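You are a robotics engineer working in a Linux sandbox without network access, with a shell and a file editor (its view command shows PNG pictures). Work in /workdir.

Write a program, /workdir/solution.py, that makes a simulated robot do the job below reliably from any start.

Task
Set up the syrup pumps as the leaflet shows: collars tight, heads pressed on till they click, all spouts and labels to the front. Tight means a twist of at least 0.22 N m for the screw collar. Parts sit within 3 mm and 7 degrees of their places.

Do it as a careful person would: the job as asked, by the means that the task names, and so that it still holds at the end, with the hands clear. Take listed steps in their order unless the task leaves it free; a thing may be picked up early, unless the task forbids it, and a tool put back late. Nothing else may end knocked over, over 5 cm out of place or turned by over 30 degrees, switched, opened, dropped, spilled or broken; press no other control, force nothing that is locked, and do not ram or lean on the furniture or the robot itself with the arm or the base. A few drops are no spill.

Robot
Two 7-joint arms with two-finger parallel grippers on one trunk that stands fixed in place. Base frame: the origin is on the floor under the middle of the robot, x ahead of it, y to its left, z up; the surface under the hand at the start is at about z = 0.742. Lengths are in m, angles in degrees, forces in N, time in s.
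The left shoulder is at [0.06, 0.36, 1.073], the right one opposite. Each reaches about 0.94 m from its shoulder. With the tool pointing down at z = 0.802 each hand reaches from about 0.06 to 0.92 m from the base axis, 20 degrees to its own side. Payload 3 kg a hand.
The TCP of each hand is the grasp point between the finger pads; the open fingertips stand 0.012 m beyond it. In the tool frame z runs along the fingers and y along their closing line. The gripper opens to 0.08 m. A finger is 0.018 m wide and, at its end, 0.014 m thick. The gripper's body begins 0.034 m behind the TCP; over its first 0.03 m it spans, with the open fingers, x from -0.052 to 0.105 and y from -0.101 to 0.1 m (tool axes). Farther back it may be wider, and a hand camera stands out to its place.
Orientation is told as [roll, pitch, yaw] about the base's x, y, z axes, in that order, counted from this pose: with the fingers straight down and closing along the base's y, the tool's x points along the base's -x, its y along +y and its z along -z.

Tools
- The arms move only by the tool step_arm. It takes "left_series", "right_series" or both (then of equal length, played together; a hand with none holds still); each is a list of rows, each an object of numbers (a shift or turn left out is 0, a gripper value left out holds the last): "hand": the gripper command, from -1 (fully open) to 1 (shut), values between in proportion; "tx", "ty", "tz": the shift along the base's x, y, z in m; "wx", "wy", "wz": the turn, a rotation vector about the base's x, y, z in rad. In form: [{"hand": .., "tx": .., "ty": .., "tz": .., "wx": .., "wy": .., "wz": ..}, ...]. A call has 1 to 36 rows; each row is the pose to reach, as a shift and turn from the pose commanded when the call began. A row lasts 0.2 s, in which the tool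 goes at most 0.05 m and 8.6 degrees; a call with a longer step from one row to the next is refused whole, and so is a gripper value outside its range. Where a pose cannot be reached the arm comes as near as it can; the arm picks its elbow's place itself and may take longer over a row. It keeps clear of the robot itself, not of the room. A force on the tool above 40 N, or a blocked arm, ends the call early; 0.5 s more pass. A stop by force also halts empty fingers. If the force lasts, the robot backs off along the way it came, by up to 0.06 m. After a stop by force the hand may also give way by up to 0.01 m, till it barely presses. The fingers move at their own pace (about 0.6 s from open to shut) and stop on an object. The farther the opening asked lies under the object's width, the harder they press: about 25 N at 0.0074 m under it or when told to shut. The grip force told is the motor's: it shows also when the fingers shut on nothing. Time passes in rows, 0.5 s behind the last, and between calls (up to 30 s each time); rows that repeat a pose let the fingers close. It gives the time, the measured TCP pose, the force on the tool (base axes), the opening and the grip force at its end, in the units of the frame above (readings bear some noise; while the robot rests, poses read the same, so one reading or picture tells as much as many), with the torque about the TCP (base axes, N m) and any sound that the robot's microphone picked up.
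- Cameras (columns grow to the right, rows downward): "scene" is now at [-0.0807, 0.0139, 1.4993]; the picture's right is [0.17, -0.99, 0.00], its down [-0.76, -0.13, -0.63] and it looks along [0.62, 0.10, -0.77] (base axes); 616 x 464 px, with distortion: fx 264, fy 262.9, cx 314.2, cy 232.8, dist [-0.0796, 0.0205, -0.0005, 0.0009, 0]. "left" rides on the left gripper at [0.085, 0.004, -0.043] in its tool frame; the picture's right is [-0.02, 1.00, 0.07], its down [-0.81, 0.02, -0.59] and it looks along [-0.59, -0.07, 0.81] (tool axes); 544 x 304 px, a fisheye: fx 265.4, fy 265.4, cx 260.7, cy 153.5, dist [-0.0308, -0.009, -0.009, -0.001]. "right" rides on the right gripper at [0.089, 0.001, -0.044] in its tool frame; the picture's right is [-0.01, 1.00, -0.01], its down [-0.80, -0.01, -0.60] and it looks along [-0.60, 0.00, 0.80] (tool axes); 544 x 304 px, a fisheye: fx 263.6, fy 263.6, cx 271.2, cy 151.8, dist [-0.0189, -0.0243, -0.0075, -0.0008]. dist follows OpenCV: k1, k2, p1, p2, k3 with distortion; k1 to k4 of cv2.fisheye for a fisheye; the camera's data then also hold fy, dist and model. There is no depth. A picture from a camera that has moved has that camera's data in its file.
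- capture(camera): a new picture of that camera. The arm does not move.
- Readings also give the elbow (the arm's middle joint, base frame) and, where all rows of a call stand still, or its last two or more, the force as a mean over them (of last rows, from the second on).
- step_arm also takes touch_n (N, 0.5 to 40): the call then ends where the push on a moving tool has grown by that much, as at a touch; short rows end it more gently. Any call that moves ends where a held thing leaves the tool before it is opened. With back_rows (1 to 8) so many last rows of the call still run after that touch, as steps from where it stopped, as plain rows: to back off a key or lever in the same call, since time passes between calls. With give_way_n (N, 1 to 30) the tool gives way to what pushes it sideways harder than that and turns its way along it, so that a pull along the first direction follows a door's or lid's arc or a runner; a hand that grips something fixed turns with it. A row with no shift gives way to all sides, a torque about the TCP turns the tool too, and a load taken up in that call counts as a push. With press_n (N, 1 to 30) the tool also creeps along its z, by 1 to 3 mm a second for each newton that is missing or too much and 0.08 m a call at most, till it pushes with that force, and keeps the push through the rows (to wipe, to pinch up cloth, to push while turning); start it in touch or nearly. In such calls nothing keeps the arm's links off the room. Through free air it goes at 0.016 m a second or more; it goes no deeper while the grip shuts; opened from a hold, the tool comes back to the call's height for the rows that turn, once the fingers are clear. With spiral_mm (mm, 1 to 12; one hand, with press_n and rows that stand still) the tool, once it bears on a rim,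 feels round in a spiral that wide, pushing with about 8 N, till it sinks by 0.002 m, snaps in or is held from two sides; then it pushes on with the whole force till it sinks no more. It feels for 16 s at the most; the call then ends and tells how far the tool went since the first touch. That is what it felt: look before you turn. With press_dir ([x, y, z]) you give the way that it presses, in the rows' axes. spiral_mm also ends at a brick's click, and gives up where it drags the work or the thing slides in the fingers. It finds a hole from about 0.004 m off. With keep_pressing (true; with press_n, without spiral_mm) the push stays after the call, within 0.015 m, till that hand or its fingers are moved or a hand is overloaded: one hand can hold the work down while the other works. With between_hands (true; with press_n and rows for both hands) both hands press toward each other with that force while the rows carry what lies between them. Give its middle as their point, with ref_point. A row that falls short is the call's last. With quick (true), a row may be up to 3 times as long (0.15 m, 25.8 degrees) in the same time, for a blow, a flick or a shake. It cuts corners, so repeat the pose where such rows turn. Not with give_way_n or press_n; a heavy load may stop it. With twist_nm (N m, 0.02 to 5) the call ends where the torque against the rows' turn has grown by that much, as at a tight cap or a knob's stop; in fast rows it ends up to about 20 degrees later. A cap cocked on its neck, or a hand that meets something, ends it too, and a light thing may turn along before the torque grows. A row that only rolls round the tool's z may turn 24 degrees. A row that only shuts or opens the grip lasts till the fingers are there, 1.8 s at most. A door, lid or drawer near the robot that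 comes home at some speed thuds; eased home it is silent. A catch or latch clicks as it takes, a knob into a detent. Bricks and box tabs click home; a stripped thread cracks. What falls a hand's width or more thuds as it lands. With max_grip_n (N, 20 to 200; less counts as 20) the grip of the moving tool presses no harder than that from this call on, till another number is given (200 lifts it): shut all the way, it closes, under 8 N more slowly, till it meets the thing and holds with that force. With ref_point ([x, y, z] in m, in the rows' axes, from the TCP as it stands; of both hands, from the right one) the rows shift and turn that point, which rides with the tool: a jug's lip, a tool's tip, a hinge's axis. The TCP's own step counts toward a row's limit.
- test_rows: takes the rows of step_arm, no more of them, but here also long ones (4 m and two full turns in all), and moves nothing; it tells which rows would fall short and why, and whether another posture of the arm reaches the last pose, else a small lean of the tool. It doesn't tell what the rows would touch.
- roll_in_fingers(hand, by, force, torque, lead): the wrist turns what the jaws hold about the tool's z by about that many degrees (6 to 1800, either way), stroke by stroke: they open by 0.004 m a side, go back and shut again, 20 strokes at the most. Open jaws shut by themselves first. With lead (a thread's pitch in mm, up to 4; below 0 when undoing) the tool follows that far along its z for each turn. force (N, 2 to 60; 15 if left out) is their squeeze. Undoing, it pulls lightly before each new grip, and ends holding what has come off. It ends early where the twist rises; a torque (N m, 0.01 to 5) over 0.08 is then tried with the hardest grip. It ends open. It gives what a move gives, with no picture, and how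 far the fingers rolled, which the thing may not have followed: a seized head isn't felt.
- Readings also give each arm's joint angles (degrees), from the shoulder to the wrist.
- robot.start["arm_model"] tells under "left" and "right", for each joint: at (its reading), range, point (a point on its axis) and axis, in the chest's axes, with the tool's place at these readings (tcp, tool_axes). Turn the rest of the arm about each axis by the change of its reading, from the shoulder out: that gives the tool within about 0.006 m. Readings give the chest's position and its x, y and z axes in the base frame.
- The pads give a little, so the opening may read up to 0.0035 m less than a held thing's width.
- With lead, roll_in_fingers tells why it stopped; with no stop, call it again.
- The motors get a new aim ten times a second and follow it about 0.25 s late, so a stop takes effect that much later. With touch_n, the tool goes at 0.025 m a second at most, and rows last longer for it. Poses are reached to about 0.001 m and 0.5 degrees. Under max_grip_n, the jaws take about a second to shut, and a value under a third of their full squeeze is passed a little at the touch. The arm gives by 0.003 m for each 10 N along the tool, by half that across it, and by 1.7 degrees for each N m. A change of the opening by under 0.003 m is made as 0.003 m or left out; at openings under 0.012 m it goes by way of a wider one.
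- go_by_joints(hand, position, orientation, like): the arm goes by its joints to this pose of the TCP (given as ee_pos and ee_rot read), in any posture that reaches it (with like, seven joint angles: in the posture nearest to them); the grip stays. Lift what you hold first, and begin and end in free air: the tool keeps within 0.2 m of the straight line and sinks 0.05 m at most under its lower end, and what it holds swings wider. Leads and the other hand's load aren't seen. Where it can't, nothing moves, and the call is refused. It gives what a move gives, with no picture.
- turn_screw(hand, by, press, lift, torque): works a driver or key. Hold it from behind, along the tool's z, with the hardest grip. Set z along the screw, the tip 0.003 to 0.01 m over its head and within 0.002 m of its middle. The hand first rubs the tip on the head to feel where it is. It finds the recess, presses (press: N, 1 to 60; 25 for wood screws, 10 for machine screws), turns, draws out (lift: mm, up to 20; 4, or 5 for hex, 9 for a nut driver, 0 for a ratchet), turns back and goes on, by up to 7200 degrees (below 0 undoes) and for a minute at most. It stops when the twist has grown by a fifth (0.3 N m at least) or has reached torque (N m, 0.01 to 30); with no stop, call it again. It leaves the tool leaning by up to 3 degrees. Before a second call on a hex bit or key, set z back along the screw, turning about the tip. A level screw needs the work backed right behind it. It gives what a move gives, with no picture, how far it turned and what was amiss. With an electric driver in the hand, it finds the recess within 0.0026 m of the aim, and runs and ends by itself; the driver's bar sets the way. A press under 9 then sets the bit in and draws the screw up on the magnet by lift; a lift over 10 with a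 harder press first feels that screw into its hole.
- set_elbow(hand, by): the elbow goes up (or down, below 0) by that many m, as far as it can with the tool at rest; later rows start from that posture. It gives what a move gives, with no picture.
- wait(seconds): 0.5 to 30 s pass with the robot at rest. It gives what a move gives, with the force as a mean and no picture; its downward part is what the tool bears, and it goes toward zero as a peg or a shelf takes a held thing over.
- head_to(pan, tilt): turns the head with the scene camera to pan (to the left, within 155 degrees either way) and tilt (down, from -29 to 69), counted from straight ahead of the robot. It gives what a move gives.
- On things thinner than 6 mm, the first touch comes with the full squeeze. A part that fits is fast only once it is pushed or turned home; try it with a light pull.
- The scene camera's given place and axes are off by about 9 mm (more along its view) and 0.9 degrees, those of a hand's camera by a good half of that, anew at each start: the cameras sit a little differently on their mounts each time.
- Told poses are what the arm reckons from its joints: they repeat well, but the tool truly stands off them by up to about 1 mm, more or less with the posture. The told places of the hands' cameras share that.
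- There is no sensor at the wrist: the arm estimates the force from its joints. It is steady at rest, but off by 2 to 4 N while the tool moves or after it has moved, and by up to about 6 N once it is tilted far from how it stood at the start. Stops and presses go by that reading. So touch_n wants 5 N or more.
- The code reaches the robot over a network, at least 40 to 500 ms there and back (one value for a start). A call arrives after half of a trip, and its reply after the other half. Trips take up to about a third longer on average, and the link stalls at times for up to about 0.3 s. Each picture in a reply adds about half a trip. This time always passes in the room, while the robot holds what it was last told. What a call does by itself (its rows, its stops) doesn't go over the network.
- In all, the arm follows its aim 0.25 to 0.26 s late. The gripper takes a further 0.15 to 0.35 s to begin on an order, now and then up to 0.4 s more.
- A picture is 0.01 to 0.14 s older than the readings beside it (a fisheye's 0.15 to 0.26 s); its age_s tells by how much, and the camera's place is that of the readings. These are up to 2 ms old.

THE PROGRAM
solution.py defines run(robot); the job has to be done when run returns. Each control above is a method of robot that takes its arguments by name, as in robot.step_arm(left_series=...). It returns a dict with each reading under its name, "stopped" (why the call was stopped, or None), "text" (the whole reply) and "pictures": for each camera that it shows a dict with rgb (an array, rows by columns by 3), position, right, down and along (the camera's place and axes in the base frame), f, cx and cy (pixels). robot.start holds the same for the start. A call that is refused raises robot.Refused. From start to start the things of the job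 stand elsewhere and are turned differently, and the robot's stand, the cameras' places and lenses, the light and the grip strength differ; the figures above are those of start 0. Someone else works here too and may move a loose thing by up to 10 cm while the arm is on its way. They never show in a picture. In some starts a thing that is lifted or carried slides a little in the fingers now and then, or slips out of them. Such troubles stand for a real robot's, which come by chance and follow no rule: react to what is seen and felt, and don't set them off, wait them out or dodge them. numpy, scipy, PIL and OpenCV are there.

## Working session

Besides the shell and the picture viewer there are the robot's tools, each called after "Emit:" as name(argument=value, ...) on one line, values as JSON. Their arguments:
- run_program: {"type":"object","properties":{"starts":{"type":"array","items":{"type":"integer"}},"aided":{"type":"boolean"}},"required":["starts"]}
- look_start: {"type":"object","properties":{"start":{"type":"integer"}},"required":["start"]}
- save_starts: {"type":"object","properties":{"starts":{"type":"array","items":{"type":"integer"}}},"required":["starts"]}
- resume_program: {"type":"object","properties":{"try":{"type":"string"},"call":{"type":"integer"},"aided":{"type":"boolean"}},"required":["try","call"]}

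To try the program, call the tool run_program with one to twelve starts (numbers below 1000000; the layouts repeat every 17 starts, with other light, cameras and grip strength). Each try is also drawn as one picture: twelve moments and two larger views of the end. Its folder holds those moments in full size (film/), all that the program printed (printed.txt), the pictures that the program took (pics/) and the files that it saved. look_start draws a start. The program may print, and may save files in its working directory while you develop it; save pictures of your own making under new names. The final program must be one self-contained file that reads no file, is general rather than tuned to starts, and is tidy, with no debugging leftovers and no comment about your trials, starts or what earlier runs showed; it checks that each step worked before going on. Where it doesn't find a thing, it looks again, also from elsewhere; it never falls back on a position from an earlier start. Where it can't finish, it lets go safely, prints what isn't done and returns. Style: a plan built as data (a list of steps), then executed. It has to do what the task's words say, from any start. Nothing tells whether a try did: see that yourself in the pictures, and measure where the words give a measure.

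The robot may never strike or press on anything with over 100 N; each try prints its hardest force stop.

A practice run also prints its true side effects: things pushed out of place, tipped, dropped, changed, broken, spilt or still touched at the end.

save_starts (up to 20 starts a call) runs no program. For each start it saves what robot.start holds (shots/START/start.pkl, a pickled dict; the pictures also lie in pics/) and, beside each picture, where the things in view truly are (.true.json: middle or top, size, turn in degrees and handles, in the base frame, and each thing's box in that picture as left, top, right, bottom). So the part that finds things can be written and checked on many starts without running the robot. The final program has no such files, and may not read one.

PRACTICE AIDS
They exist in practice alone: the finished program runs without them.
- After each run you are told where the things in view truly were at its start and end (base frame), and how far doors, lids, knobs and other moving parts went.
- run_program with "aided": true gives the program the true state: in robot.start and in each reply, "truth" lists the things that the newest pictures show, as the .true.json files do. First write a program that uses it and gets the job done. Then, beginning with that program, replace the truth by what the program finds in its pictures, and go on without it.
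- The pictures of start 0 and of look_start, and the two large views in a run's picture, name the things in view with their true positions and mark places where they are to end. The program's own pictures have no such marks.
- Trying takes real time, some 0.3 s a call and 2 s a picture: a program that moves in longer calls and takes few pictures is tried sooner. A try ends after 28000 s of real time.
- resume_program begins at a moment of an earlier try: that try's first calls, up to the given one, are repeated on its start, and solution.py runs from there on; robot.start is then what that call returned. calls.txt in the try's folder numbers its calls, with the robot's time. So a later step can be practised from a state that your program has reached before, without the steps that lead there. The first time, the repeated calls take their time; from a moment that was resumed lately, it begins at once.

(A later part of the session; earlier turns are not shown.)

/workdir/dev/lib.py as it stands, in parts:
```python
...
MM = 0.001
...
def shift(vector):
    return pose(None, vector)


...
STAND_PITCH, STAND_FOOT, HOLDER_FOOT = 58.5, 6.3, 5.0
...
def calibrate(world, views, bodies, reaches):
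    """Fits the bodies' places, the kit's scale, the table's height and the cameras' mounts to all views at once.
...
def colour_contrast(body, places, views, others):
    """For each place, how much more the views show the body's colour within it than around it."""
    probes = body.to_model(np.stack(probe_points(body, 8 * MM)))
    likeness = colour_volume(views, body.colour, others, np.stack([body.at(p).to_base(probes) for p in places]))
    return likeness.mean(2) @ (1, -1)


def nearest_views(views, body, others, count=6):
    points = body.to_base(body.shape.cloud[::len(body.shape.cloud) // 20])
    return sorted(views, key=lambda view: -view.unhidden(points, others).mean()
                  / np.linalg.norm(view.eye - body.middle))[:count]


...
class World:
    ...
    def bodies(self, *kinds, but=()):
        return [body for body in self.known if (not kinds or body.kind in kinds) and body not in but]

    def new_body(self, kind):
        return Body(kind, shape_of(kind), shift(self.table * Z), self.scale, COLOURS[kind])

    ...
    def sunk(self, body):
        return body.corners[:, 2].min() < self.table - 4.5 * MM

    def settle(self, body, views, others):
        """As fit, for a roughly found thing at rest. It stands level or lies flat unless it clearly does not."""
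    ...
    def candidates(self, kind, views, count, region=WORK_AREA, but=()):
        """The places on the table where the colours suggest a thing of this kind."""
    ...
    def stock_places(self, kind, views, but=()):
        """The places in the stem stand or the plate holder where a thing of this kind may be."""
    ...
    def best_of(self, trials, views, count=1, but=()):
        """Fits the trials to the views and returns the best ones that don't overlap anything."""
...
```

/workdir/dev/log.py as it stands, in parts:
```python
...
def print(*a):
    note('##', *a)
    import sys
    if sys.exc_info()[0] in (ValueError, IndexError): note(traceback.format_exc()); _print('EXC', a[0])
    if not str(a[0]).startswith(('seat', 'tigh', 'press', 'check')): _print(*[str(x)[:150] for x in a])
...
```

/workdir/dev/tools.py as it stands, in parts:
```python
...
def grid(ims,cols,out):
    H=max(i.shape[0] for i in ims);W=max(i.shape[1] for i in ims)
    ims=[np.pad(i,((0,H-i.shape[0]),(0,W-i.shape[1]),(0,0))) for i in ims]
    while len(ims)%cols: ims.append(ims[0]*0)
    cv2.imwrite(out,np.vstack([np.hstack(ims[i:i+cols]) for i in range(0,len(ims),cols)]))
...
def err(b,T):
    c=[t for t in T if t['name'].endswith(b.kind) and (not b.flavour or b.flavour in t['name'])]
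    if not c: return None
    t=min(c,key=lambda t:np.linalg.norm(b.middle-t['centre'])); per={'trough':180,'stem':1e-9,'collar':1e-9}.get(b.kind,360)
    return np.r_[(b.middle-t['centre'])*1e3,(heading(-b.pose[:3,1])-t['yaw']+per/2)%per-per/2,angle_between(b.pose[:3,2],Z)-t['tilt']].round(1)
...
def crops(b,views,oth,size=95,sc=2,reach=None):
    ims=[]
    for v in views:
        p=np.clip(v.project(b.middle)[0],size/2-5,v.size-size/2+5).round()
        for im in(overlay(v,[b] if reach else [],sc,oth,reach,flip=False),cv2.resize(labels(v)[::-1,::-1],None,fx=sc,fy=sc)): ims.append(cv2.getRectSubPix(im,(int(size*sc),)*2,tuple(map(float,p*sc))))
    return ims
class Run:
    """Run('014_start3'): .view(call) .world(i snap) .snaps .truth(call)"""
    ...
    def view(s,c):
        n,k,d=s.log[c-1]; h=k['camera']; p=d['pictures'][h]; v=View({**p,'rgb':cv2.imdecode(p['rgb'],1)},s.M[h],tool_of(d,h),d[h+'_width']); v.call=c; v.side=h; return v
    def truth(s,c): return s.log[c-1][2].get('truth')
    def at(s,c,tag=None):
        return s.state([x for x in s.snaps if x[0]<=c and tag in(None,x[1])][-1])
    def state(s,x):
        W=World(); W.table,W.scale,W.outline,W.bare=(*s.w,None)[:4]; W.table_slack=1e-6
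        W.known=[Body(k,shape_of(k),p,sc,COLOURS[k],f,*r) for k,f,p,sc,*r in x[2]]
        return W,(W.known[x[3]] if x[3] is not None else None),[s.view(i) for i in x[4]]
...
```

View /workdir/tmp/a.png

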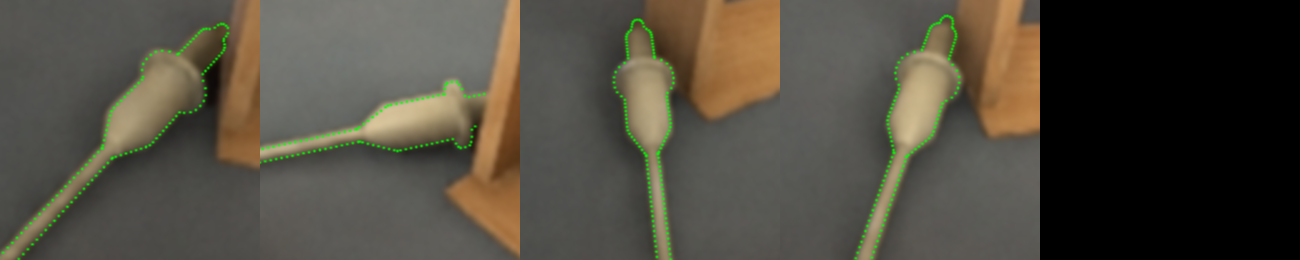

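```bash
cd /workdir; sed -n 260,345p src/40_world.py; sed -n 130,193p src/60_rig.py; sed -n 209,250p src/60_rig.py; cat tmp/tsv.py; sed -n 36,58p src/25_colour.py
```

```text
    def tint_of(self, body, views, but=()):
        points, others = probe_points(body, 6 * MM, 200)[0], self.bodies(but=[body, *but])
        logs = np.vstack([colour_logs(view.sample(view.image, view.project(points)[0]))[view.unhidden(points, others)]
                          - view.mount.table_tint for view in nearest_views(views, body, others)])
        strongest = np.argsort(np.linalg.norm(logs[:, :2], axis=1))[len(logs) * 2 // 5:]
        return np.median(logs[strongest], axis=0) if len(logs) else np.zeros(3)

    def tell_flavours(self, three, views):
        for body in three:
            body.tint = self.tint_of(body, views)
        for body, flavour in zip(three, flavours_of([body.tint for body in three])):
            body.flavour = flavour

    def find_again(self, part, views, radius):
        """Looks for the part round its last place, and for whatever else is gone there; returns if it is found."""
        region = np.clip([part.middle[:2] - radius, part.middle[:2] + radius], *WORK_AREA)

        def within(body):
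            return np.all(body.middle[:2] == np.clip(body.middle[:2], *region))

        gone = [body for body in filter(within, self.bodies(*INVENTORY, but=[part]))
                if not body.fast and seems_gone(body, views, self.bodies(but=[body]), lenient=True)]
        queue, found = sorted([part, *gone], key=lambda body: body.kind in SEATS), {}
        while queue:
            body, kind = queue[0], queue[0].kind
            trials = list(filter(within, [body.at(body.pose), *self.seat_places(kind, queue)]))
            trials += self.stock_places(kind, views, queue) + self.candidates(kind, views, 12, region, queue)
            count = sum(other.kind == kind for other in queue)
            best = self.best_of(trials, views, count, queue)
            trials = [new for new in self.leaning_places(kind, views, region, queue) if not any(map(new.matches, best))]
            found[body] = self.best_of(best + trials, views, count, queue)
            if body.tint is not None:
                found[body].sort(key=lambda trial: np.linalg.norm(self.tint_of(trial, views, queue) - body.tint))
            if found[body]:
                body.pose, body.lost = found[body][0].pose, False
            queue.pop(0).steady = False
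        return bool(found[part])

    def open_points(self, body):
        """Points on the body that no other thing encloses."""
        points = body.to_base(body.shape.cloud[::len(body.shape.cloud) // 60])
        free = np.min([other.distance(points) for other in self.bodies(but=[body])], axis=0) > 0
        return points[free] if free.sum() > 3 else points

    def confirm(self, body, views):
        """Whether the views show the body where it is thought to be; if so, they refine its pose a little."""
        others, still, moved = self.bodies(but=[body]), body.at(body.pose), body.at(body.pose)
        merit, single = fit(still, views, others, STILL_SLACK, NEAR), len(views) == 1
        if merit < CONFIRMED / (1 + single) or seems_gone(still, views, others, lenient=single):
            return False
        if self.settle(moved, views, others) > merit + 0.15 and not still.matches(moved, 7 * MM):
            return False
        body.pose = still.pose
        return True

    def remeasure(self, body, views, lenient=False):
        """Fits a body that may have moved or tipped by a little; returns whether the views show it."""
        def shown(merit):
            return merit > CONFIRMED and not seems_gone(seen, views, others, lenient)

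        others, seen = self.bodies(but=[body]), body.at(body.pose)
        body.steady = shown(self.settle(seen, views, others))
        if not body.steady:
            seen.pose = body.pose
            body.steady = shown(fit(seen, views, others, FREE_SLACK, (24, 20, *FAR)) - (0 if body.fast else 0.15))
        if body.steady:
            body.pose = seen.pose
        return body.steady


def seems_gone(body, views, others, lenient):
    """Whether the body's place shows too little of its colour or too much bare table; lenient allows for glare."""
    points, (least, bare) = probe_points(body, 6 * MM, 400)[0], COLOUR_SHARES[body.colour]
    if lenient:
        least, bare = 0.6 * least, bare + 0.11
    sights = [(view, view.project(points)[0], view.unhidden(points, others)) for view in views]
    own, table = (np.concatenate([view.sample(view.colours[colour], pixels)[seen] for view, pixels, seen in sights])
                  for colour in (body.colour, "table"))
    return own.sum() < least * (len(own) - 30) or table.sum() > bare * max(len(table), 200)


def faces_of(body):
    """The body turned in each way that changes nothing but the place of its print."""
    return [body.turned(rotation, body.shape.middle) for rotation in PRINTS[body.kind][2]]


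        """The earlier views and so many more."""
        views = list(earlier)
        for _ in range(count):
            views.append(self.look(points, views, but))
        return views

    def find_rack(self, aside):
        """Finds the rack and the leaflet from high up, then calibrates the cameras on it; returns the pictures."""
        world, views = self.world, self.tour(shift(np.add(TABLE_MIDDLE, aside)), OVERVIEWS)
        world.find_rack(views)
        world.find_leaflet(views)
        rack = world.bodies("rack")[0]
        for arm in self.arms:
            arm.home = arm.parking_place(np.clip(0.5 - abs(rack.middle - arm.shoulder)[1], 0, 0.2))
        views += self.tour(rack.pose, RACK_VIEWS)
        calibrate(world, views, [rack], (12, 8, 6, 4, 3))
        for arm in self.arms:
            arm.mount.known = True
        calibrate(world, views, [rack], (3, 3, 2, 2))
        if fit(rack.at(rack.pose), views, [], STILL_SLACK, (3, 3)) < RACK_FOUND:
            raise Trouble("the rack is not where it seemed to be")
        return views

    def touch_rack(self):
        """Finds the table's height by touching the floor of the rack's tray with the fingertips."""
        world, rack = self.world, self.world.bodies("rack")[0]
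        spots = [rack.at(rack.pose @ shift(np.array([TRAY_X, y, FLOOR]) * MM * rack.scale)).pose for y in (-40, 0, 40)]
        tools = [shift(FINGERTIP * MM * Z) @ spot @ turn(Z, yaw) @ DOWN for spot in spots for yaw in (0, 180)]
        rooms = [clearance(shift(-5 * MM * Z) @ tool, 0, world.cloud(but=[rack])) for tool in tools]
        options = [(min(spare / 30, 1) + 50 * room, arm, tool)
                   for arm in self.arms for spare, room, tool in zip(arm.spare(tools), rooms, tools)]
        _, arm, tool = max(options, key=lambda option: option[0])
        self.travel(arm, shift(15 * MM * Z) @ tool, opening=0)
        if not arm.feel(shift(-15 * MM * Z) @ tool):
            raise Trouble("the rack's floor was not felt")
        world.resize(1, arm.pose[2, 3] - tool[2, 3] - REBOUND)
        world.table_slack = 0.001 * MM
        arm.move(shift(30 * MM * Z) @ tool)

    def take_stock(self, views, kinds):
        """Finds the things of these kinds that are not known yet, looking from more places while one is missing."""
        world, rack = self.world, self.world.bodies("rack")[0]
        for aside in (None, -0.1, 0.1):
            if aside:
                views = views + self.tour(rack.pose @ shift(aside * X), RACK_VIEWS[2:] + OVERVIEWS)
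            for kind in kinds if views else ():
                world.gather(kind, views)
            if all(len(world.bodies(kind)) == INVENTORY[kind] for kind in kinds):
                break
        for three in map(world.bodies, PRINTS):
            if len(three) == 3 and not three[0].flavour:
                world.tell_flavours(three, views)

    def survey(self, aside):
        """Finds everything on the table, beginning with views that lie this far aside from its middle."""
        world, views = self.world, self.find_rack(aside)
        for tall in ("bottle", "stand"):
            world.gather(tall, views)
        self.touch_rack()
        calibrate(world, views, world.bodies("rack"), (8, 6, 4, 3, 3, 2, 2, 2))
        world.find_leaflet(views)
        world.known = world.bodies("rack", "leaflet")
        world.find_table(views)
        self.take_stock(views, INVENTORY)

    def search_for(self, part, views, radius):
        """Looks for a lost part within the radius of its last place, and then closely where it seems to be."""
        world = self.world
        if radius < 0.2:
            round_it = lathe((radius, 0.02), (radius / 2, 0.02), sides=8) + (*part.middle[:2], world.table)
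            views = views + self.looks(round_it, 5, but=[part])
        else:
            views = self.tour(world.bodies("rack")[0].pose @ shift((0.1 - radius / 4) * X), RACK_VIEWS + OVERVIEWS)
        if world.find_again(part, views, radius):
            world.find_again(part, views + self.looks(world.open_points(part), 3, but=[part]), 0.05 + part.shape.radius)

    def locate(self, part):
        """Measures the part where it was last seen, or else searches in ever wider rounds; returns close views."""
        world, views = self.world, []
        for radius in (0.13, 0.3, 0.8, None):
            if not part.lost:
                views = self.looks(world.open_points(part), 2, but=[part])
                if part.steady and world.confirm(part, views):
                    return views
                views = self.looks(world.open_points(part), 2, but=[part], earlier=views)
                if world.remeasure(part, views, lenient=radius in (0.8, None)):
                    return views
            if radius and not part.fast:
                self.search_for(part, views, radius)
        raise Impasse(f"the {part.kind} is not to be found")

    def find_print(self, part, views):
        """Turns the model's front to the part's label or lettering, looking at face after face till that is clear."""
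        faces, others = faces_of(part), self.world.bodies(but=[part])
        unvisited = [face for face in faces if face.pose[2, 0] < 0.5]
        while True:
            scores = {face: print_score(face, views, others) for face in faces}
            best, second = sorted(faces, key=lambda face: -scores[face])[:2]
            if scores[best] > scores[second] + 0.3 or not unvisited:
                part.pose = best.pose
                return
            face = max(unvisited, key=scores.get)
            unvisited.remove(face)
            views = views + [self.look(print_patches(face)[0].reshape(-1, 3), (), [part], -face.pose[:3, 0])]
import sys; sys.path.insert(0,'/workdir/dev')
from tools import *
for name in sys.argv[1:]:
    r=Run(name); s=[x for x in r.snaps if x[1]=='survey'][0]; W,_,_=r.state(s); old={b.kind:b for b in W.known}
    V=[r.view(c) for c in r.caps if c<=s[0]]; T=[t for c in r.caps if c<=s[0] for t in r.truth(c) or []]
    calibrate(W,V,W.bodies('rack'),(3,3,2,2)); W.known=W.bodies('rack','leaflet')
    for k in INVENTORY: W.gather(k,V)
    out=[f'{k} {len(W.bodies(k))}' for k in INVENTORY if len(W.bodies(k))!=INVENTORY[k]]
    for b in W.known[2:]:
        if b.kind in SEATS:
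            e=err(b,T)
            if np.abs(e[:3]).max()>2.5 or abs(e[4])>5: out.append(f'{b.kind} {e.round(0)}')
        else:
            d,a=gap_between(b.pose,old[b.kind].pose) if b.kind in old else (1,1)
            if d>.003 or 3<a<177: out.append(f'{b.kind} changed {d*1e3:.0f} {a:.0f} (old tilt {angle_between(old.get(b.kind,b).pose[:3,2],Z):.0f})')
    lo={}
    for b in W.known[2:]:
        oth=W.bodies(but=[b]); near=nearest_views(V,b,oth); t=b.at(b.pose)
        m=fit(t,near,oth,STILL_SLACK,(3,2,2))*np.sqrt(max(colour_contrast(t,[t.pose],near,oth)[0],0)); lo[b.kind]=min(lo.get(b.kind,1),m)
    print(name,' '.join('%s%.0f'%(k[:3],100*m) for k,m in lo.items()),out,flush=True)


def colour_maps(view):
    """For each material, how much every pixel looks like it (0 to 1). Colours count from the table's."""
    logs = (colour_logs(view.image) - view.mount.table_tint).astype(np.float32)
    table = table_mask(logs)
    red, yellow, light = np.moveaxis(logs, -1, 0)
    if table.mean() > 0.03:
        light = light - np.percentile(light[table], 60).astype(np.float32)
    warm = red + yellow
    saturation = np.maximum(warm, red + 0.1) - 0.2
    chroma = np.exp(light) * (1 - np.exp(-saturation))
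    tinted = rises(warm, 0.04, 0.13)
    vivid = rises(saturation - 0.5 * light, 0.45, 0.8) * rises(chroma, 0.15, 0.3)
    wood = (1 - vivid) * rises(saturation, 0.14, 0.3) * rises(light, -0.7, -0.3)
    maps = {"vivid": vivid, "wood": wood,
            "white": (1 - vivid) * rises(light + 0.55 * tinted, 0.15, 0.55) * rises(saturation, 0.45, 0.2),
            "metal": (1 - vivid) * rises(light + 0.55 * tinted, -0.25, 0.15) * rises(saturation, 0.6, 0.25),
            "dark": rises(chroma, 0.36, 0.2) * rises(light - tinted, -0.65, -1.3)}
    for name in ("wood", "white"):
        maps[name] = cv2.morphologyEx(maps[name], cv2.MORPH_OPEN, np.ones((3, 3)))
    return {"table": table.astype(np.float32), **{name: likeness * ~table for name, likeness in maps.items()}}
```

```bash
cd /workdir && cat > tmp/d136.py <<'E'
import sys; sys.path.insert(0,'/workdir/dev')
from tools import *
r=Run('047_start136'); s=[x for x in r.snaps if x[1]=='survey'][0]; W,_,_=r.state(s)
V=[r.view(c) for c in r.caps if c<=s[0]]; T=[t for c in r.caps if c<=s[0] for t in r.truth(c) or []]
calibrate(W,V,W.bodies('rack'),(3,3,2,2))
ghost=[b for b in W.bodies('plate') if b.flavour=='honey'][0]
W.known=W.bodies('rack','leaflet','bottle','stand','holder','board','trough'); others=W.bodies()
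body=W.new_body('plate'); h=W.bodies('holder')[0]
places=[h.pose @ shift(np.array([0, y, HOLDER_FOOT]) * MM * W.scale) for y in range(-96, 97, 8)]
print(colour_contrast(body,places,V,others).round(2))
trials=W.stock_places('plate',V)+[ghost]; ghost.flavour=None
for t in trials:
    p0=t.middle; near=nearest_views(V,t,others); e=W.settle(t,near,others); c=colour_contrast(t,[t.pose],near,others)[0]
    print(p0.round(3),'edge %.2f col %.2f merit %.2f'%(e,c,e*max(c,0)**.5),t.on_a_face,W.sunk(t),err(t,T).round(1))
hp=body.at(places[3]) if np.linalg.norm(places[3][:2,3]-(0.546,-0.181))<0.03 else body.at(places[-3])
near=nearest_views(V,hp,others)
cv2.imwrite('tmp/a.png',grid(crops(near[:5],hp)+crops(nearest_views(V,ghost,others)[:4],ghost),6)[...,::-1])
E
sed -n 55,74p dev/tools.py; python3 tmp/d136.py
```

```text
        for j,(b,V,oth) in enumerate(inst):
            b.shape=sh; Db=b.scale*D@b.pose[:3,:3].T; wv=n+6*j+np.arange(6); wh=np.r_[np.arange(n),wv]; A[wv,wv]+=1/slack**2; ws=[]
            for v in V:
                e,o,w=edge_equations(b,v,oth,reach); idx=tree.query(b.to_model(e.points))[1]
                rows=np.column_stack([np.einsum('kni,ni->nk',Db[:,idx],e.gains),motion_rows(e,b.pose[:3,3])])
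                A[np.ix_(wh,wh)]+=.25*rows.T@(rows*w[:,None]); g[wh]+=.25*rows.T@(o*w); ws+=list(w)
            res.append(np.mean(ws))
        st=np.linalg.solve(A,g)
        for i,k in enumerate(K): P[k]+=st[i]
        for j,(b,V,oth) in enumerate(inst): b.pose=nudged(b.pose,st[n+6*j:][:6])
    print(np.round(res,2),{k:round(float(x),1) for k,x in P.items()})
def line_pose(bs,z):
    p=np.array(sorted([b.pose[:3,3] for b in bs],key=lambda c:c[1])); return shift((*(p[0]+p[-1])[:2]/2,z))@turn(Z,heading(p[-1]-p[0])-90)
def err(b,T):
    c=[t for t in T if t['name'].endswith(b.kind) and (not b.flavour or b.flavour in t['name'])]
    if not c: return None
    t=min(c,key=lambda t:np.linalg.norm(b.middle-t['centre'])); per={'trough':180,'stem':1e-9,'collar':1e-9}.get(b.kind,360)
    return np.r_[(b.middle-t['centre'])*1e3,(heading(-b.pose[:3,1])-t['yaw']+per/2)%per-per/2,angle_between(b.pose[:3,2],Z)-t['tilt']].round(1)
def load_found(n): return [Body(k,shape_of(k),p,s,COLOURS[k],f) for k,f,p,s in pickle.load(open(f'/workdir/tmp/found{n}.pkl','rb'))]
def crops(b,views,oth,size=95,sc=2,reach=None):
[0.19 0.27 0.36 0.35 0.28 0.25 0.23 0.18 0.15 0.09 0.12 0.17 0.2  0.18 0.15 0.15 0.17 0.19 0.18 0.13 0.18 0.22 0.25 0.21 0.16]
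[ 0.503 -0.351  0.765] edge 0.47 col 0.41 merit 0.30 True False [ -0.1  -3.3  -0.8 179.4   0. ]
[ 0.505 -0.343  0.765] edge 0.68 col 0.44 merit 0.45 True False [  0.6  -0.7  -0.8 179.4   0. ]
[ 0.507 -0.335  0.765] edge 0.68 col 0.44 merit 0.45 True False [  0.6  -0.7  -0.8 179.4   0. ]
[ 0.509 -0.327  0.765] edge 0.68 col 0.44 merit 0.45 True False [  0.6  -0.6  -0.8 179.4   0. ]
[ 0.511 -0.32   0.765] edge 0.68 col 0.44 merit 0.45 True False [  0.6  -0.6  -0.8 179.4   0. ]
[ 0.513 -0.312  0.765] edge 0.28 col 0.30 merit 0.15 True False [   4.5   15.3   -0.8 -179.1    0. ]
[ 0.515 -0.304  0.765] edge 0.24 col 0.22 merit 0.11 True False [  8.6  31.   -0.8 179.8   0. ]
[ 0.517 -0.297  0.765] edge 0.21 col 0.20 merit 0.09 True False [  9.6  33.3  -0.8 179.    0. ]
[ 0.519 -0.289  0.765] edge 0.23 col 0.16 merit 0.09 True False [ -6.2 -32.3  -0.8   1.2   0. ]
[ 0.525 -0.266  0.765] edge 0.52 col 0.26 merit 0.26 True False [ 1.6 -0.8 -0.8 -0.1  0. ]
[ 0.527 -0.258  0.765] edge 0.52 col 0.26 merit 0.26 True False [ 1.6 -0.8 -0.8 -0.1  0. ]
[ 0.529 -0.25   0.765] edge 0.51 col 0.26 merit 0.26 True False [ 1.7 -0.8 -0.8 -0.1  0. ]
[ 0.531 -0.242  0.765] edge 0.24 col 0.21 merit 0.11 True False [ 5.2 10.9 -0.8 -0.2  0. ]
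[ 0.533 -0.235  0.765] edge 0.23 col 0.17 merit 0.09 True False [ 8.  23.4 -0.8 -0.2  0. ]
[ 0.535 -0.227  0.765] edge 0.30 col 0.21 merit 0.14 False False [ 8.1 25.4 -4.4 -0.3  7.3]
[ 0.537 -0.219  0.765] edge 0.22 col 0.23 merit 0.10 True False [ -6.1 -36.1  -0.8  -3.    0. ]
[ 0.539 -0.211  0.765] edge 0.25 col 0.22 merit 0.11 False False [ -7.1 -31.1  -4.5  -0.5   6.5]
[ 0.543 -0.196  0.765] edge 0.39 col 0.34 merit 0.23 False False [ 0.2 -3.  -5.  -1.5  6.1]
[ 0.545 -0.188  0.765] edge 0.33 col 0.29 merit 0.18 True False [ 0.6 -1.8 -0.8 -0.   0. ]
[ 0.547 -0.18   0.765] edge 0.33 col 0.29 merit 0.18 True False [ 0.6 -1.6 -0.8  0.7  0. ]
[ 0.549 -0.173  0.765] edge 0.30 col 0.30 merit 0.17 True False [ 0.8 -1.5 -0.8  1.6  0. ]
[ 0.551 -0.165  0.765] edge 0.31 col 0.36 merit 0.18 False False [ 3.2 -0.3 -2.7  4.5  6.8]
[ 0.669 -0.172  0.744] edge 0.39 col 0.04 merit 0.07 True False [123.3  11.1 -21.7  -3.1  90. ]Traceback (most recent call last):
  File "/workdir/tmp/d136.py", line 17, in <module>
    cv2.imwrite('tmp/a.png',grid(crops(near[:5],hp)+crops(nearest_views(V,ghost,others)[:4],ghost),6)[...,::-1])
                                 ~~~~~^^^^^^^^^^^^^
TypeError: crops() missing 1 required positional argument: 'oth'
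```

```bash
cd /workdir && cat src/80_plan.py
```

```text
# ---------------------------------------------------------------------------------------------- the plan

ATTEMPTS = 14
SETBACKS = (Trouble, ValueError, IndexError)    # the last two where the pictures leave nothing to compute with
PUMP = ("bottle", "stem", "collar", "head")


@dataclass(frozen=True)
class Step:
    action: str         # the Job method that does it
    kind: str
    bay: int = 1        # counted from the left
    flavour: str = None

    def __str__(self):
        return f"{self.action} the {self.flavour + ' ' if self.flavour else ''}{self.kind} (bay {self.bay + 1})"

    def builds_on(self, earlier):
        return self.bay == earlier.bay and (self.kind == earlier.kind or {self.kind, earlier.kind} <= set(PUMP))


def make_plan(order):
    """The leaflet's steps, for the flavours in this order from left to right."""
    plan = [Step("seat", "trough")]
    plan += [Step("seat", kind, bay, flavour) for kind in ("plate", "bottle") for bay, flavour in enumerate(order)]
    plan += [Step("seat", "stem", bay) for bay in range(3)]
    plan += [Step(action, "collar", bay) for bay in range(3) for action in ("seat", "tighten")]
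    plan += [Step(action, "head", bay) for action in ("seat", "press") for bay in range(3)]
    plan += [replace(step, action="check") for step in plan if step.action == "seat" and step.kind not in PUMP[1:3]]
    return plan


class Job:
    """Carries out the steps of a plan, each with its check and its retries."""

    def __init__(self, rig):
        self.rig, self.world, self.hands = rig, rig.world, Hands(rig)
        self.chosen = {}

    def prepare(self):
        """Surveys the table and reads the leaflet, from other places if that fails; returns the plan."""
        for aside in ((0, 0, 0), (0.06, 0.08, 0), (-0.06, -0.08, 0), (-0.06, 0.08, 0.03)):
            try:
                self.rig.survey(aside)
                return make_plan(self.rig.read_order())
            except SETBACKS as trouble:
                print(f"survey: {trouble}")
        raise Impasse("The table could not be surveyed.")

    def part(self, kind, bay, flavour=None):
        """The part that is meant for this bay; of parts that are alike, the one nearest to the robot goes first."""
        if kind == "rack":
            return self.world.bodies("rack")[0]
        if (kind, bay) not in self.chosen:
            self.rig.take_stock([], [kind])
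            free = [body for body in self.world.bodies(kind, but=self.chosen.values()) if body.flavour == flavour]
            if not free:
                raise Impasse(f"no {kind} was found for bay {bay + 1}")
            self.chosen[kind, bay] = min(free, key=lambda body: body.middle[0])
        return self.chosen[kind, bay]

    def goal(self, step):
        """Where the step's part belongs, after a fresh look at its base if that may have moved."""
        base = self.part(SEATS[step.kind].base, step.bay)
        if not base.steady:
            self.rig.locate(base)
        return self.world.seat_pose(step.kind, base, step.bay)

    def seat(self, step):
        """Whether the part is seen in its seat or has clicked there; else it is worked on, and looked at again."""
        part = self.part(step.kind, step.bay, step.flavour)
        goal, views = self.goal(step), self.rig.locate(part)
        if part.kind in PRINTS:
            self.rig.find_print(part, views)
        if self.hands.sits(part, goal):
            return True
        if not part.fast:
            self.hands.bring(part, goal)
            return part.fast
        if part.kind != "head":
            raise Impasse(f"the {part.kind} is fast, but not in its place")
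        self.hands.turn_spout(part, goal)
        self.hands.press(part, goal)
        part.pose, part.steady = goal, False
        return False

    def check(self, step):
        """Sees that later steps have left the part in its seat, or else seats it again."""
        self.part(step.kind, step.bay, step.flavour).steady = False
        return self.seat(step)

    def tighten(self, step):
        bottle, stem, collar = (self.part(kind, step.bay) for kind in ("bottle", "stem", "collar"))
        if not (collar.steady or self.seat(step)):
            return False
        bottle.fast = True
        self.hands.tighten(collar, stem)
        stem.steady = False
        views = self.rig.locate(stem)
        for part in (bottle, collar):
            self.world.remeasure(part, views)
        return True

    def press(self, step):
        head = self.part("head", step.bay)
        if not (head.fast or head.steady or self.seat(step)):
            return False
        self.hands.press(head, self.goal(step))
        return True

    def recover(self, step):
        """Frees the hands, and trusts no place that the step may have changed."""
        for kind in (step.kind, SEATS[step.kind].base):
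            if (kind, step.bay) in self.chosen:
                self.chosen[kind, step.bay].steady = False
        self.free_hands()

    def free_hands(self):
        for arm in self.rig.arms:
            with suppress(*SETBACKS):
                if arm.load is not None:
                    self.hands.put_down(arm)
                else:
                    arm.set_opening(min(arm.opening + 8 * MM, FULL_OPENING))

    def carry_out(self, step):
        """Whether the step got done. It is given up at the second impasse."""
        impasses = 0
        for _ in range(ATTEMPTS):
            try:
                if getattr(self, step.action)(step):
                    return True
            except SETBACKS as trouble:
                print(f"{step}: {trouble}")
                self.recover(step)
                impasses += isinstance(trouble, Impasse)
                if impasses == 2:
                    break
        return False

    def execute(self, plan):
        """Does the steps in their order and strikes them off the plan.

        A step that fails is put off, with those that build on it: first till the other parts of its kind are out
        of the way, then till the end."""
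        rounds = [list(steps) for _, steps in itertools.groupby(plan, key=lambda step: step.kind)]
        for step in [step for steps in rounds for step in 2 * steps] + plan:
            if step in plan and not any(map(step.builds_on, plan[:plan.index(step)])) and self.carry_out(step):
                plan.remove(step)


def run(robot):
    rig = Rig(robot)
    job = Job(rig)
    undone = ["the whole job"]
    try:
        undone = job.prepare()
        job.execute(undone)
    except SETBACKS as trouble:
        print(trouble)
    finally:
        job.free_hands()
        with suppress(*SETBACKS):
            rig.park()
        print("Not done: " + "; ".join(map(str, undone)) if undone else "All steps are done.")
```

```bash
cd /workdir && grep -n "head (bay 3)" runs/047_start128/log.txt | cut -c1-60; awk '/STEP seat the head \(bay 3\)/,/STEP press the head \(bay 1\)/' runs/047_start128/log.txt | cut -c1-150;  awk '/STEP press the head \(bay 3\)/,/STEP check/' runs/047_start128/log.txt | cut -c1-150; awk '/STEP check the head \(bay 3\)/,/END/' runs/047_start128/log.txt | cut -c1-150
```

```text
201:[817] STEP seat the head (bay 3) t 1851 cpu 158
217:[861] STEP press the head (bay 3) t 1937 cpu 160
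245:[982] STEP check the head (bay 3) t 2171 cpu 174
[817] STEP seat the head (bay 3) t 1851 cpu 158
[824]    confirm True 0.81 0.81 0.83 moved 0.5 0.2 err 0.4 -0.2 0.3 yaw -0 tilt 0/0
[824]    legs [('left', 32, 0, 'lean', 0, [0.566, -0.005, 0.89])] True from [0.597 0.396 0.759]
[828]    confirm True 0.54 0.54 0.55 moved 0.2 0.1 err 0.3 -0.5 0.3 yaw -0 tilt 0/0
[833]    measure_load  0.41 0.47 0.4 max 0.47 moved 0.3 1.0 err 0.0 1.8 0.7 yaw -5 tilt 0/1
[836]     step_arm left [ 0.5666 -0.0051  0.9215] F [0.2, -2.1, -1.4] stopped in row 10 touch
[836]    lowered [ 0.2 -0.1  6.4]
[837]     step_arm left [ 0.5672 -0.0053  0.9144] F [-4.7, 4.5, 29.9] heard: snap
[841] STEP press the head (bay 1) t 1899 cpu 160
[861] STEP press the head (bay 3) t 1937 cpu 160
[868]     step_arm left [ 0.5665 -0.005   0.9277] F [1.2, -1.3, 1.2] stopped in row 10 touch
[872]     step_arm left [ 0.5655 -0.0051  0.928 ] F [0.3, -1.8, 1.1] stopped in row 9 touch
[873]    sounded 169.9 over the stem foot
[873] STEP check the trough (bay 2) t 1960 cpu 161
[982] STEP check the head (bay 3) t 2171 cpu 174
[990]    remeasure True 0.34 0.61 moved 0.4 1.6 err -0.7 1.6 0.1 yaw -3 tilt 0/0
[994] ## All steps are done.
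[994] END cpu 176
```

```bash
cd /workdir && dev/e <<'E'
sub('40','''                trials = self.candidates(kind, views, 6 + 4 * missing) if attempt else self.stock_places(kind, views)
                self.known += self.best_of(trials, views, missing)''','''                elsewhere = self.candidates(kind, views, 6 + 4 * missing) if attempt else []
                self.known += self.best_of(self.stock_places(kind, views) + elsewhere, views, missing)''')
E
sed -n 1,115p src/30_fit.py; cat tmp/trm.py
```

```text
# ---------------------------------------------------------------------------------------------- edge fitting

@dataclass
class Edges:
    """Points on a body's edges as one picture shows them."""
    points: np.ndarray      # in the base frame
    pixels: np.ndarray
    normals: np.ndarray     # across the edge in the picture, outward on an outline
    gains: np.ndarray       # pixels along the normal for each m that the point moves
    outline: np.ndarray     # whether the body ends here


def visible_edges(body, view, others, inner=False, limit=260):
    """Points on the body's outline and, if asked, on its inner edges."""
    shape, eye = body.shape, view.eye
    sight = body.to_model(eye) - shape.edge_points
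    facing = np.einsum("nij,nj->ni", shape.edge_normals, sight) > 0
    sharp = np.einsum("ni,ni->n", shape.edge_normals[:, 0], shape.edge_normals[:, 1]) < 0.5
    rim = facing[:, 0] != facing[:, 1]
    chosen = np.flatnonzero(rim | (sharp & facing[:, 0] & inner))
    outward = unit(shape.edge_normals[chosen].sum(1)) @ body.pose[:3, :3].T
    points = body.to_base(shape.edge_points[chosen])
    across = unit(np.cross(shape.edge_directions[chosen] @ body.pose[:3, :3].T, points - eye))
    across *= np.where(np.einsum("ni,ni->n", across, outward) < 0, -1, 1)[:, None]
    probes = points + 0.4 * MM * np.where(rim[chosen, None], across, outward)
    own = body.entry(eye, probes)
    keep = np.flatnonzero(own > 1 if inner else np.isinf(own))
    keep = keep[view.unhidden(probes[keep] + 1.5 * MM * unit(eye - probes[keep]), others, 0.5 * MM,
                              fingers=body is not view.pads)]
    keep = keep[::len(keep) // (limit * (3 if inner else 1)) + 1]
    points, across = points[keep], across[keep]
    pixels = view.project(points)[0]
    slopes = (view.project(points[:, None] + 0.1 * MM * np.eye(3))[0] - pixels[:, None]) / (0.1 * MM)
    along = np.einsum("nij,ni->nj", slopes, np.cross(across, points - eye))
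    normals = unit(along[:, ::-1] * (1, -1))
    normals *= np.where(np.einsum("nij,ni,nj->n", slopes, across, normals) < 0, -1, 1)[:, None]
    return Edges(points, pixels, normals, np.einsum("nij,nj->ni", slopes, normals), np.isinf(own[keep]))


def match_edges(body, view, edges, reach):
    """How many pixels along its normal each edge lies in the picture, and how clear it is there (0 to 1)."""
    steps = np.arange(-reach - 2.0, reach + 2.1, 0.5)
    line = edges.pixels[:, None] + steps[:, None] * edges.normals[:, None]
    aside = 1.5 * (edges.normals[:, ::-1] * (1, -1))[:, None]
    profile = sum(view.sample(view.light, line + side * aside) for side in (-1, 0, 1)) / 3
    change = np.linalg.norm(profile[:, 4:-2] - profile[:, 2:-4], axis=-1)
    before, peak, after = change[:, :-2], change[:, 1:-1], change[:, 2:]
    logs = np.log(profile ** (1 / GAMMA) + 25)
    contrast = np.linalg.norm(logs[:, 6:-2] - logs[:, 2:-6], axis=-1)
    own = view.sample(view.colours[body.colour] - view.colours["table"], line)
    if body.colour == "dark":
        own = 0.3 * own - logs @ (-1, 0.7, 2)
    right_way = np.where(edges.outline[:, None], np.clip(0.4 + 1.2 * (own[:, :-8] - own[:, 8:]), 0.1, 1), 1)
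    merit = ((peak >= before) & (peak > after)) * right_way * contrast ** 2 / (contrast ** 2 + 0.09 ** 2)
    offsets = steps[4:-4]
    best = np.argmax(merit ** 2 * contrast ** 0.3 * np.exp(-(offsets / reach) ** 2), axis=1)
    at = np.arange(len(best)), best
    bend = np.minimum(before[at] - 2 * peak[at] + after[at], -1e-6)
    return offsets[best] + np.clip(0.25 * (before[at] - after[at]) / bend, -0.5, 0.5), merit[at]


def edge_equations(body, view, others, reach):
    """Edges, their offsets in the picture, and robust weights."""
    inner = body.kind in ("rack", "trough") and reach <= 3
    edges = visible_edges(body, view, [other for other in others if other is not body], inner)
    offsets, merit = match_edges(body, view, edges, reach)
    return edges, offsets, merit / (1 + (offsets / (0.3 * reach)) ** 2)


def motion_rows(edges, pivot):
    """How each edge offset answers to a twist about the pivot."""
    return np.hstack([edges.gains, np.cross(edges.points - pivot, edges.gains)])


def confirmed_share(body, weights, gains):
    """The share of the edges that are matched. The trough's short ends count as much as its long sides."""
    share = weights.sum() / max(len(weights), 12)
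    if body.kind != "trough":
        return share
    endwise = np.square(unit(gains) @ body.pose[:3, 1])
    return np.sqrt(share * (weights @ endwise + 12 * share) / (endwise.sum() + 12))


def fit(body, views, others, slack, reaches, stray=0.6 * MM):
    """Moves the body onto its edges in the views; returns the share of its visible edges that they confirm.

    slack is how far each part of a twist may be expected to go (or their covariance), and stray how far the body
    may seem to lie off in a single view."""
    start, strays, matches = body.pose, np.zeros((len(views), 3)), []
    prior = np.eye(6 + strays.size) / stray ** 2
    prior[:6, :6] = np.linalg.inv(np.diag(np.square(slack)) if np.ndim(slack) == 1 else slack)
    for reach in reaches:
        normal, pull = prior.copy(), prior @ np.r_[twist_between(body.pose, start), -strays.ravel()]
        matches = []
        for i, view in enumerate(views):
            edges, offsets, weights = edge_equations(body.at(shift(strays[i]) @ body.pose), view, others, reach)
            rows = np.hstack([motion_rows(edges, body.pose[:3, 3]), edges.gains])
            where = np.r_[:6, 6 + 3 * i:9 + 3 * i]
            normal[np.ix_(where, where)] += EDGE_TRUST * rows.T @ (rows * weights[:, None])
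            pull[where] += EDGE_TRUST * rows.T @ (offsets * weights)
            matches.append((weights, edges.gains))
        step = np.linalg.solve(normal, pull)
        body.pose, strays = nudged(body.pose, step[:6]), strays + step[6:].reshape(-1, 3)
    return confirmed_share(body, *map(np.concatenate, zip(*matches)))


def calibrate(world, views, bodies, reaches):
    """Fits the bodies' places, the kit's scale, the table's height and the cameras' mounts to all views at once.

    Each hand's own finger pads help, since they are where the tool is."""
    mounts = list({id(view.mount): view.mount for view in views}.values())
    column = {id(thing): 2 + 6 * i for i, thing in enumerate([*mounts, *views, *bodies])}
    size = 2 + 6 * len(column)

    def block(thing):
import sys,re; sys.path.insert(0,'/workdir/dev')
from tools import *
for name in sys.argv[1:]:
    calls=re.findall(r'\[(\d+)\] +remeasure False',open(f'runs/{name}/log.txt').read())[:8]
    if not calls: continue
    r=Run(name); out=[]
    for c in map(int,calls):
        W,p,V=r.at(c,'remeasure'); ok=W.remeasure(p,V); T=[t for v in V for t in r.truth(v.call) or []]
        try: e=err(p,T).round(0)
        except Exception: e='?'
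        if ok: out.append(f'{c} {p.kind} {e}')
    print(name,len(calls),out,flush=True)
```

```bash
cd /workdir && ls && wc -l src/* && cat dev/build.sh && diff -r src tmp/src_ctx12 | head -150
```

```text
__pycache__
dev
pics
runs
shots
solution.py
src
start0
tmp
   213 src/00_geometry.py
   131 src/10_models.py
    88 src/20_camera.py
    58 src/25_colour.py
   160 src/30_fit.py
   110 src/35_search.py
   417 src/40_world.py
   267 src/50_arm.py
   252 src/55_planning.py
   248 src/60_rig.py
   312 src/70_handling.py
   167 src/80_plan.py
  2423 total
#!/bin/bash
# build.sh [extra files appended]  -> solution.py ; lib.py = sources only
cd /workdir; cat src/*.py > dev/lib.py; cat src/*.py "$@" > solution.py; python3 -m py_compile solution.py
diff -r src/40_world.py tmp/src_ctx12/40_world.py
224,225c224,225
<                 elsewhere = self.candidates(kind, views, 6 + 4 * missing) if attempt else []
<                 self.known += self.best_of(self.stock_places(kind, views) + elsewhere, views, missing)
---
>                 trials = self.candidates(kind, views, 6 + 4 * missing) if attempt else self.stock_places(kind, views)
>                 self.known += self.best_of(trials, views, missing)
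383,391c383,386
< def flavours_of(tints, margin=0.0):
<     """Berry is the reddest of three tints, and honey the yellower and brighter of the other two.
< 
<     Returns None if they don't differ by the margin."""
<     red, yellow = np.dot(tints, (1, -1, 0)), np.dot(tints, (-1, 0.5, 0.75))
<     berry = np.argmax(red)
<     maple, honey = (i for i in np.argsort(yellow) if i != berry)
<     if min(red[berry] - red[maple], red[berry] - red[honey], yellow[honey] - yellow[maple]) < margin:
<         return None
---
> def flavours_of(tints):
>     """Berry is the reddest of three tints, and honey the yellower and brighter of the other two."""
>     berry = np.argmax(np.dot(tints, (1, -1, 0)))
>     maple, honey = (i for i in np.argsort(np.dot(tints, (-2, 1, 1.5))) if i != berry)
396c391
< def leaflet_panel(leaflet, rows=60, columns=160):
---
> def leaflet_panel(leaflet, rows=60, columns=120):
398c393
<     across, up = np.meshgrid(np.linspace(24, -230, columns), np.linspace(0.32, 0.01, rows))
---
>     across, up = np.meshgrid(np.linspace(-8, -198, columns), np.linspace(0.32, 0.01, rows))
406,409c401,403
<     patches, _ = ndimage.label(ndimage.binary_opening(logs[..., 2] < -0.3, np.ones((5, 5))))
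<     ink = patches == 1 + np.bincount(patches[15:-15, 45:-45].ravel(), minlength=2)[1:].argmax()
<     rows, columns = np.flatnonzero(ink.sum(1) > 36), np.flatnonzero(ink.sum(0) > 24)
<     if ink[:, [0, -1]].any() or not (35 < len(rows) < 58 and 62 < len(columns) < 90):
---
>     ink = ndimage.binary_opening(logs[..., 2] < -0.2, np.ones((5, 5)))
>     rows, columns = np.flatnonzero(ink.mean(1) > 0.3), np.flatnonzero(ink.mean(0) > 0.4)
>     if not (35 < len(rows) < 56 and 62 < len(columns) < 88):
416c410
<     return flavours_of(tints, margin=0.25)
---
>     return flavours_of(tints) if np.linalg.norm(np.array(tints)[:, :2], axis=1).min() > 0.12 else None
diff -r src/60_rig.py tmp/src_ctx12/60_rig.py
201c201
<                 panel = leaflet_panel(leaflets[0], 5, 9)[:, 1:-1].reshape(-1, 3)
---
>                 panel = leaflet_panel(leaflets[0], 5, 7).reshape(-1, 3)
diff -r src/70_handling.py tmp/src_ctx12/70_handling.py
257c257
<         opening, idle = arm.opening, arm.roll(4, 1.5)
---
>         opening, idle, gripped = arm.opening, arm.roll(4, 1.5), []
259,261c259,260
<         gripped = arm.roll(2, 3.5)
<         while len(gripped) < 16 and np.mean(gripped[-2:]) - np.mean(idle) < 2.5 * TIGHT:
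<             gripped += arm.roll(1, 3.5)
---
>         while len(gripped) < 6 or (len(gripped) < 16 and np.mean(gripped[-6:]) - np.mean(idle) < 2 * TIGHT):
>             gripped += arm.roll(2, 3.5)
263c262
<         return ndimage.uniform_filter1d(gripped, 6).max() - np.mean(idle + arm.roll(4, 1.5))
---
>         return np.convolve(gripped, np.ones(6) / 6, "valid").max() - np.mean(idle + arm.roll(4, 1.5))
```

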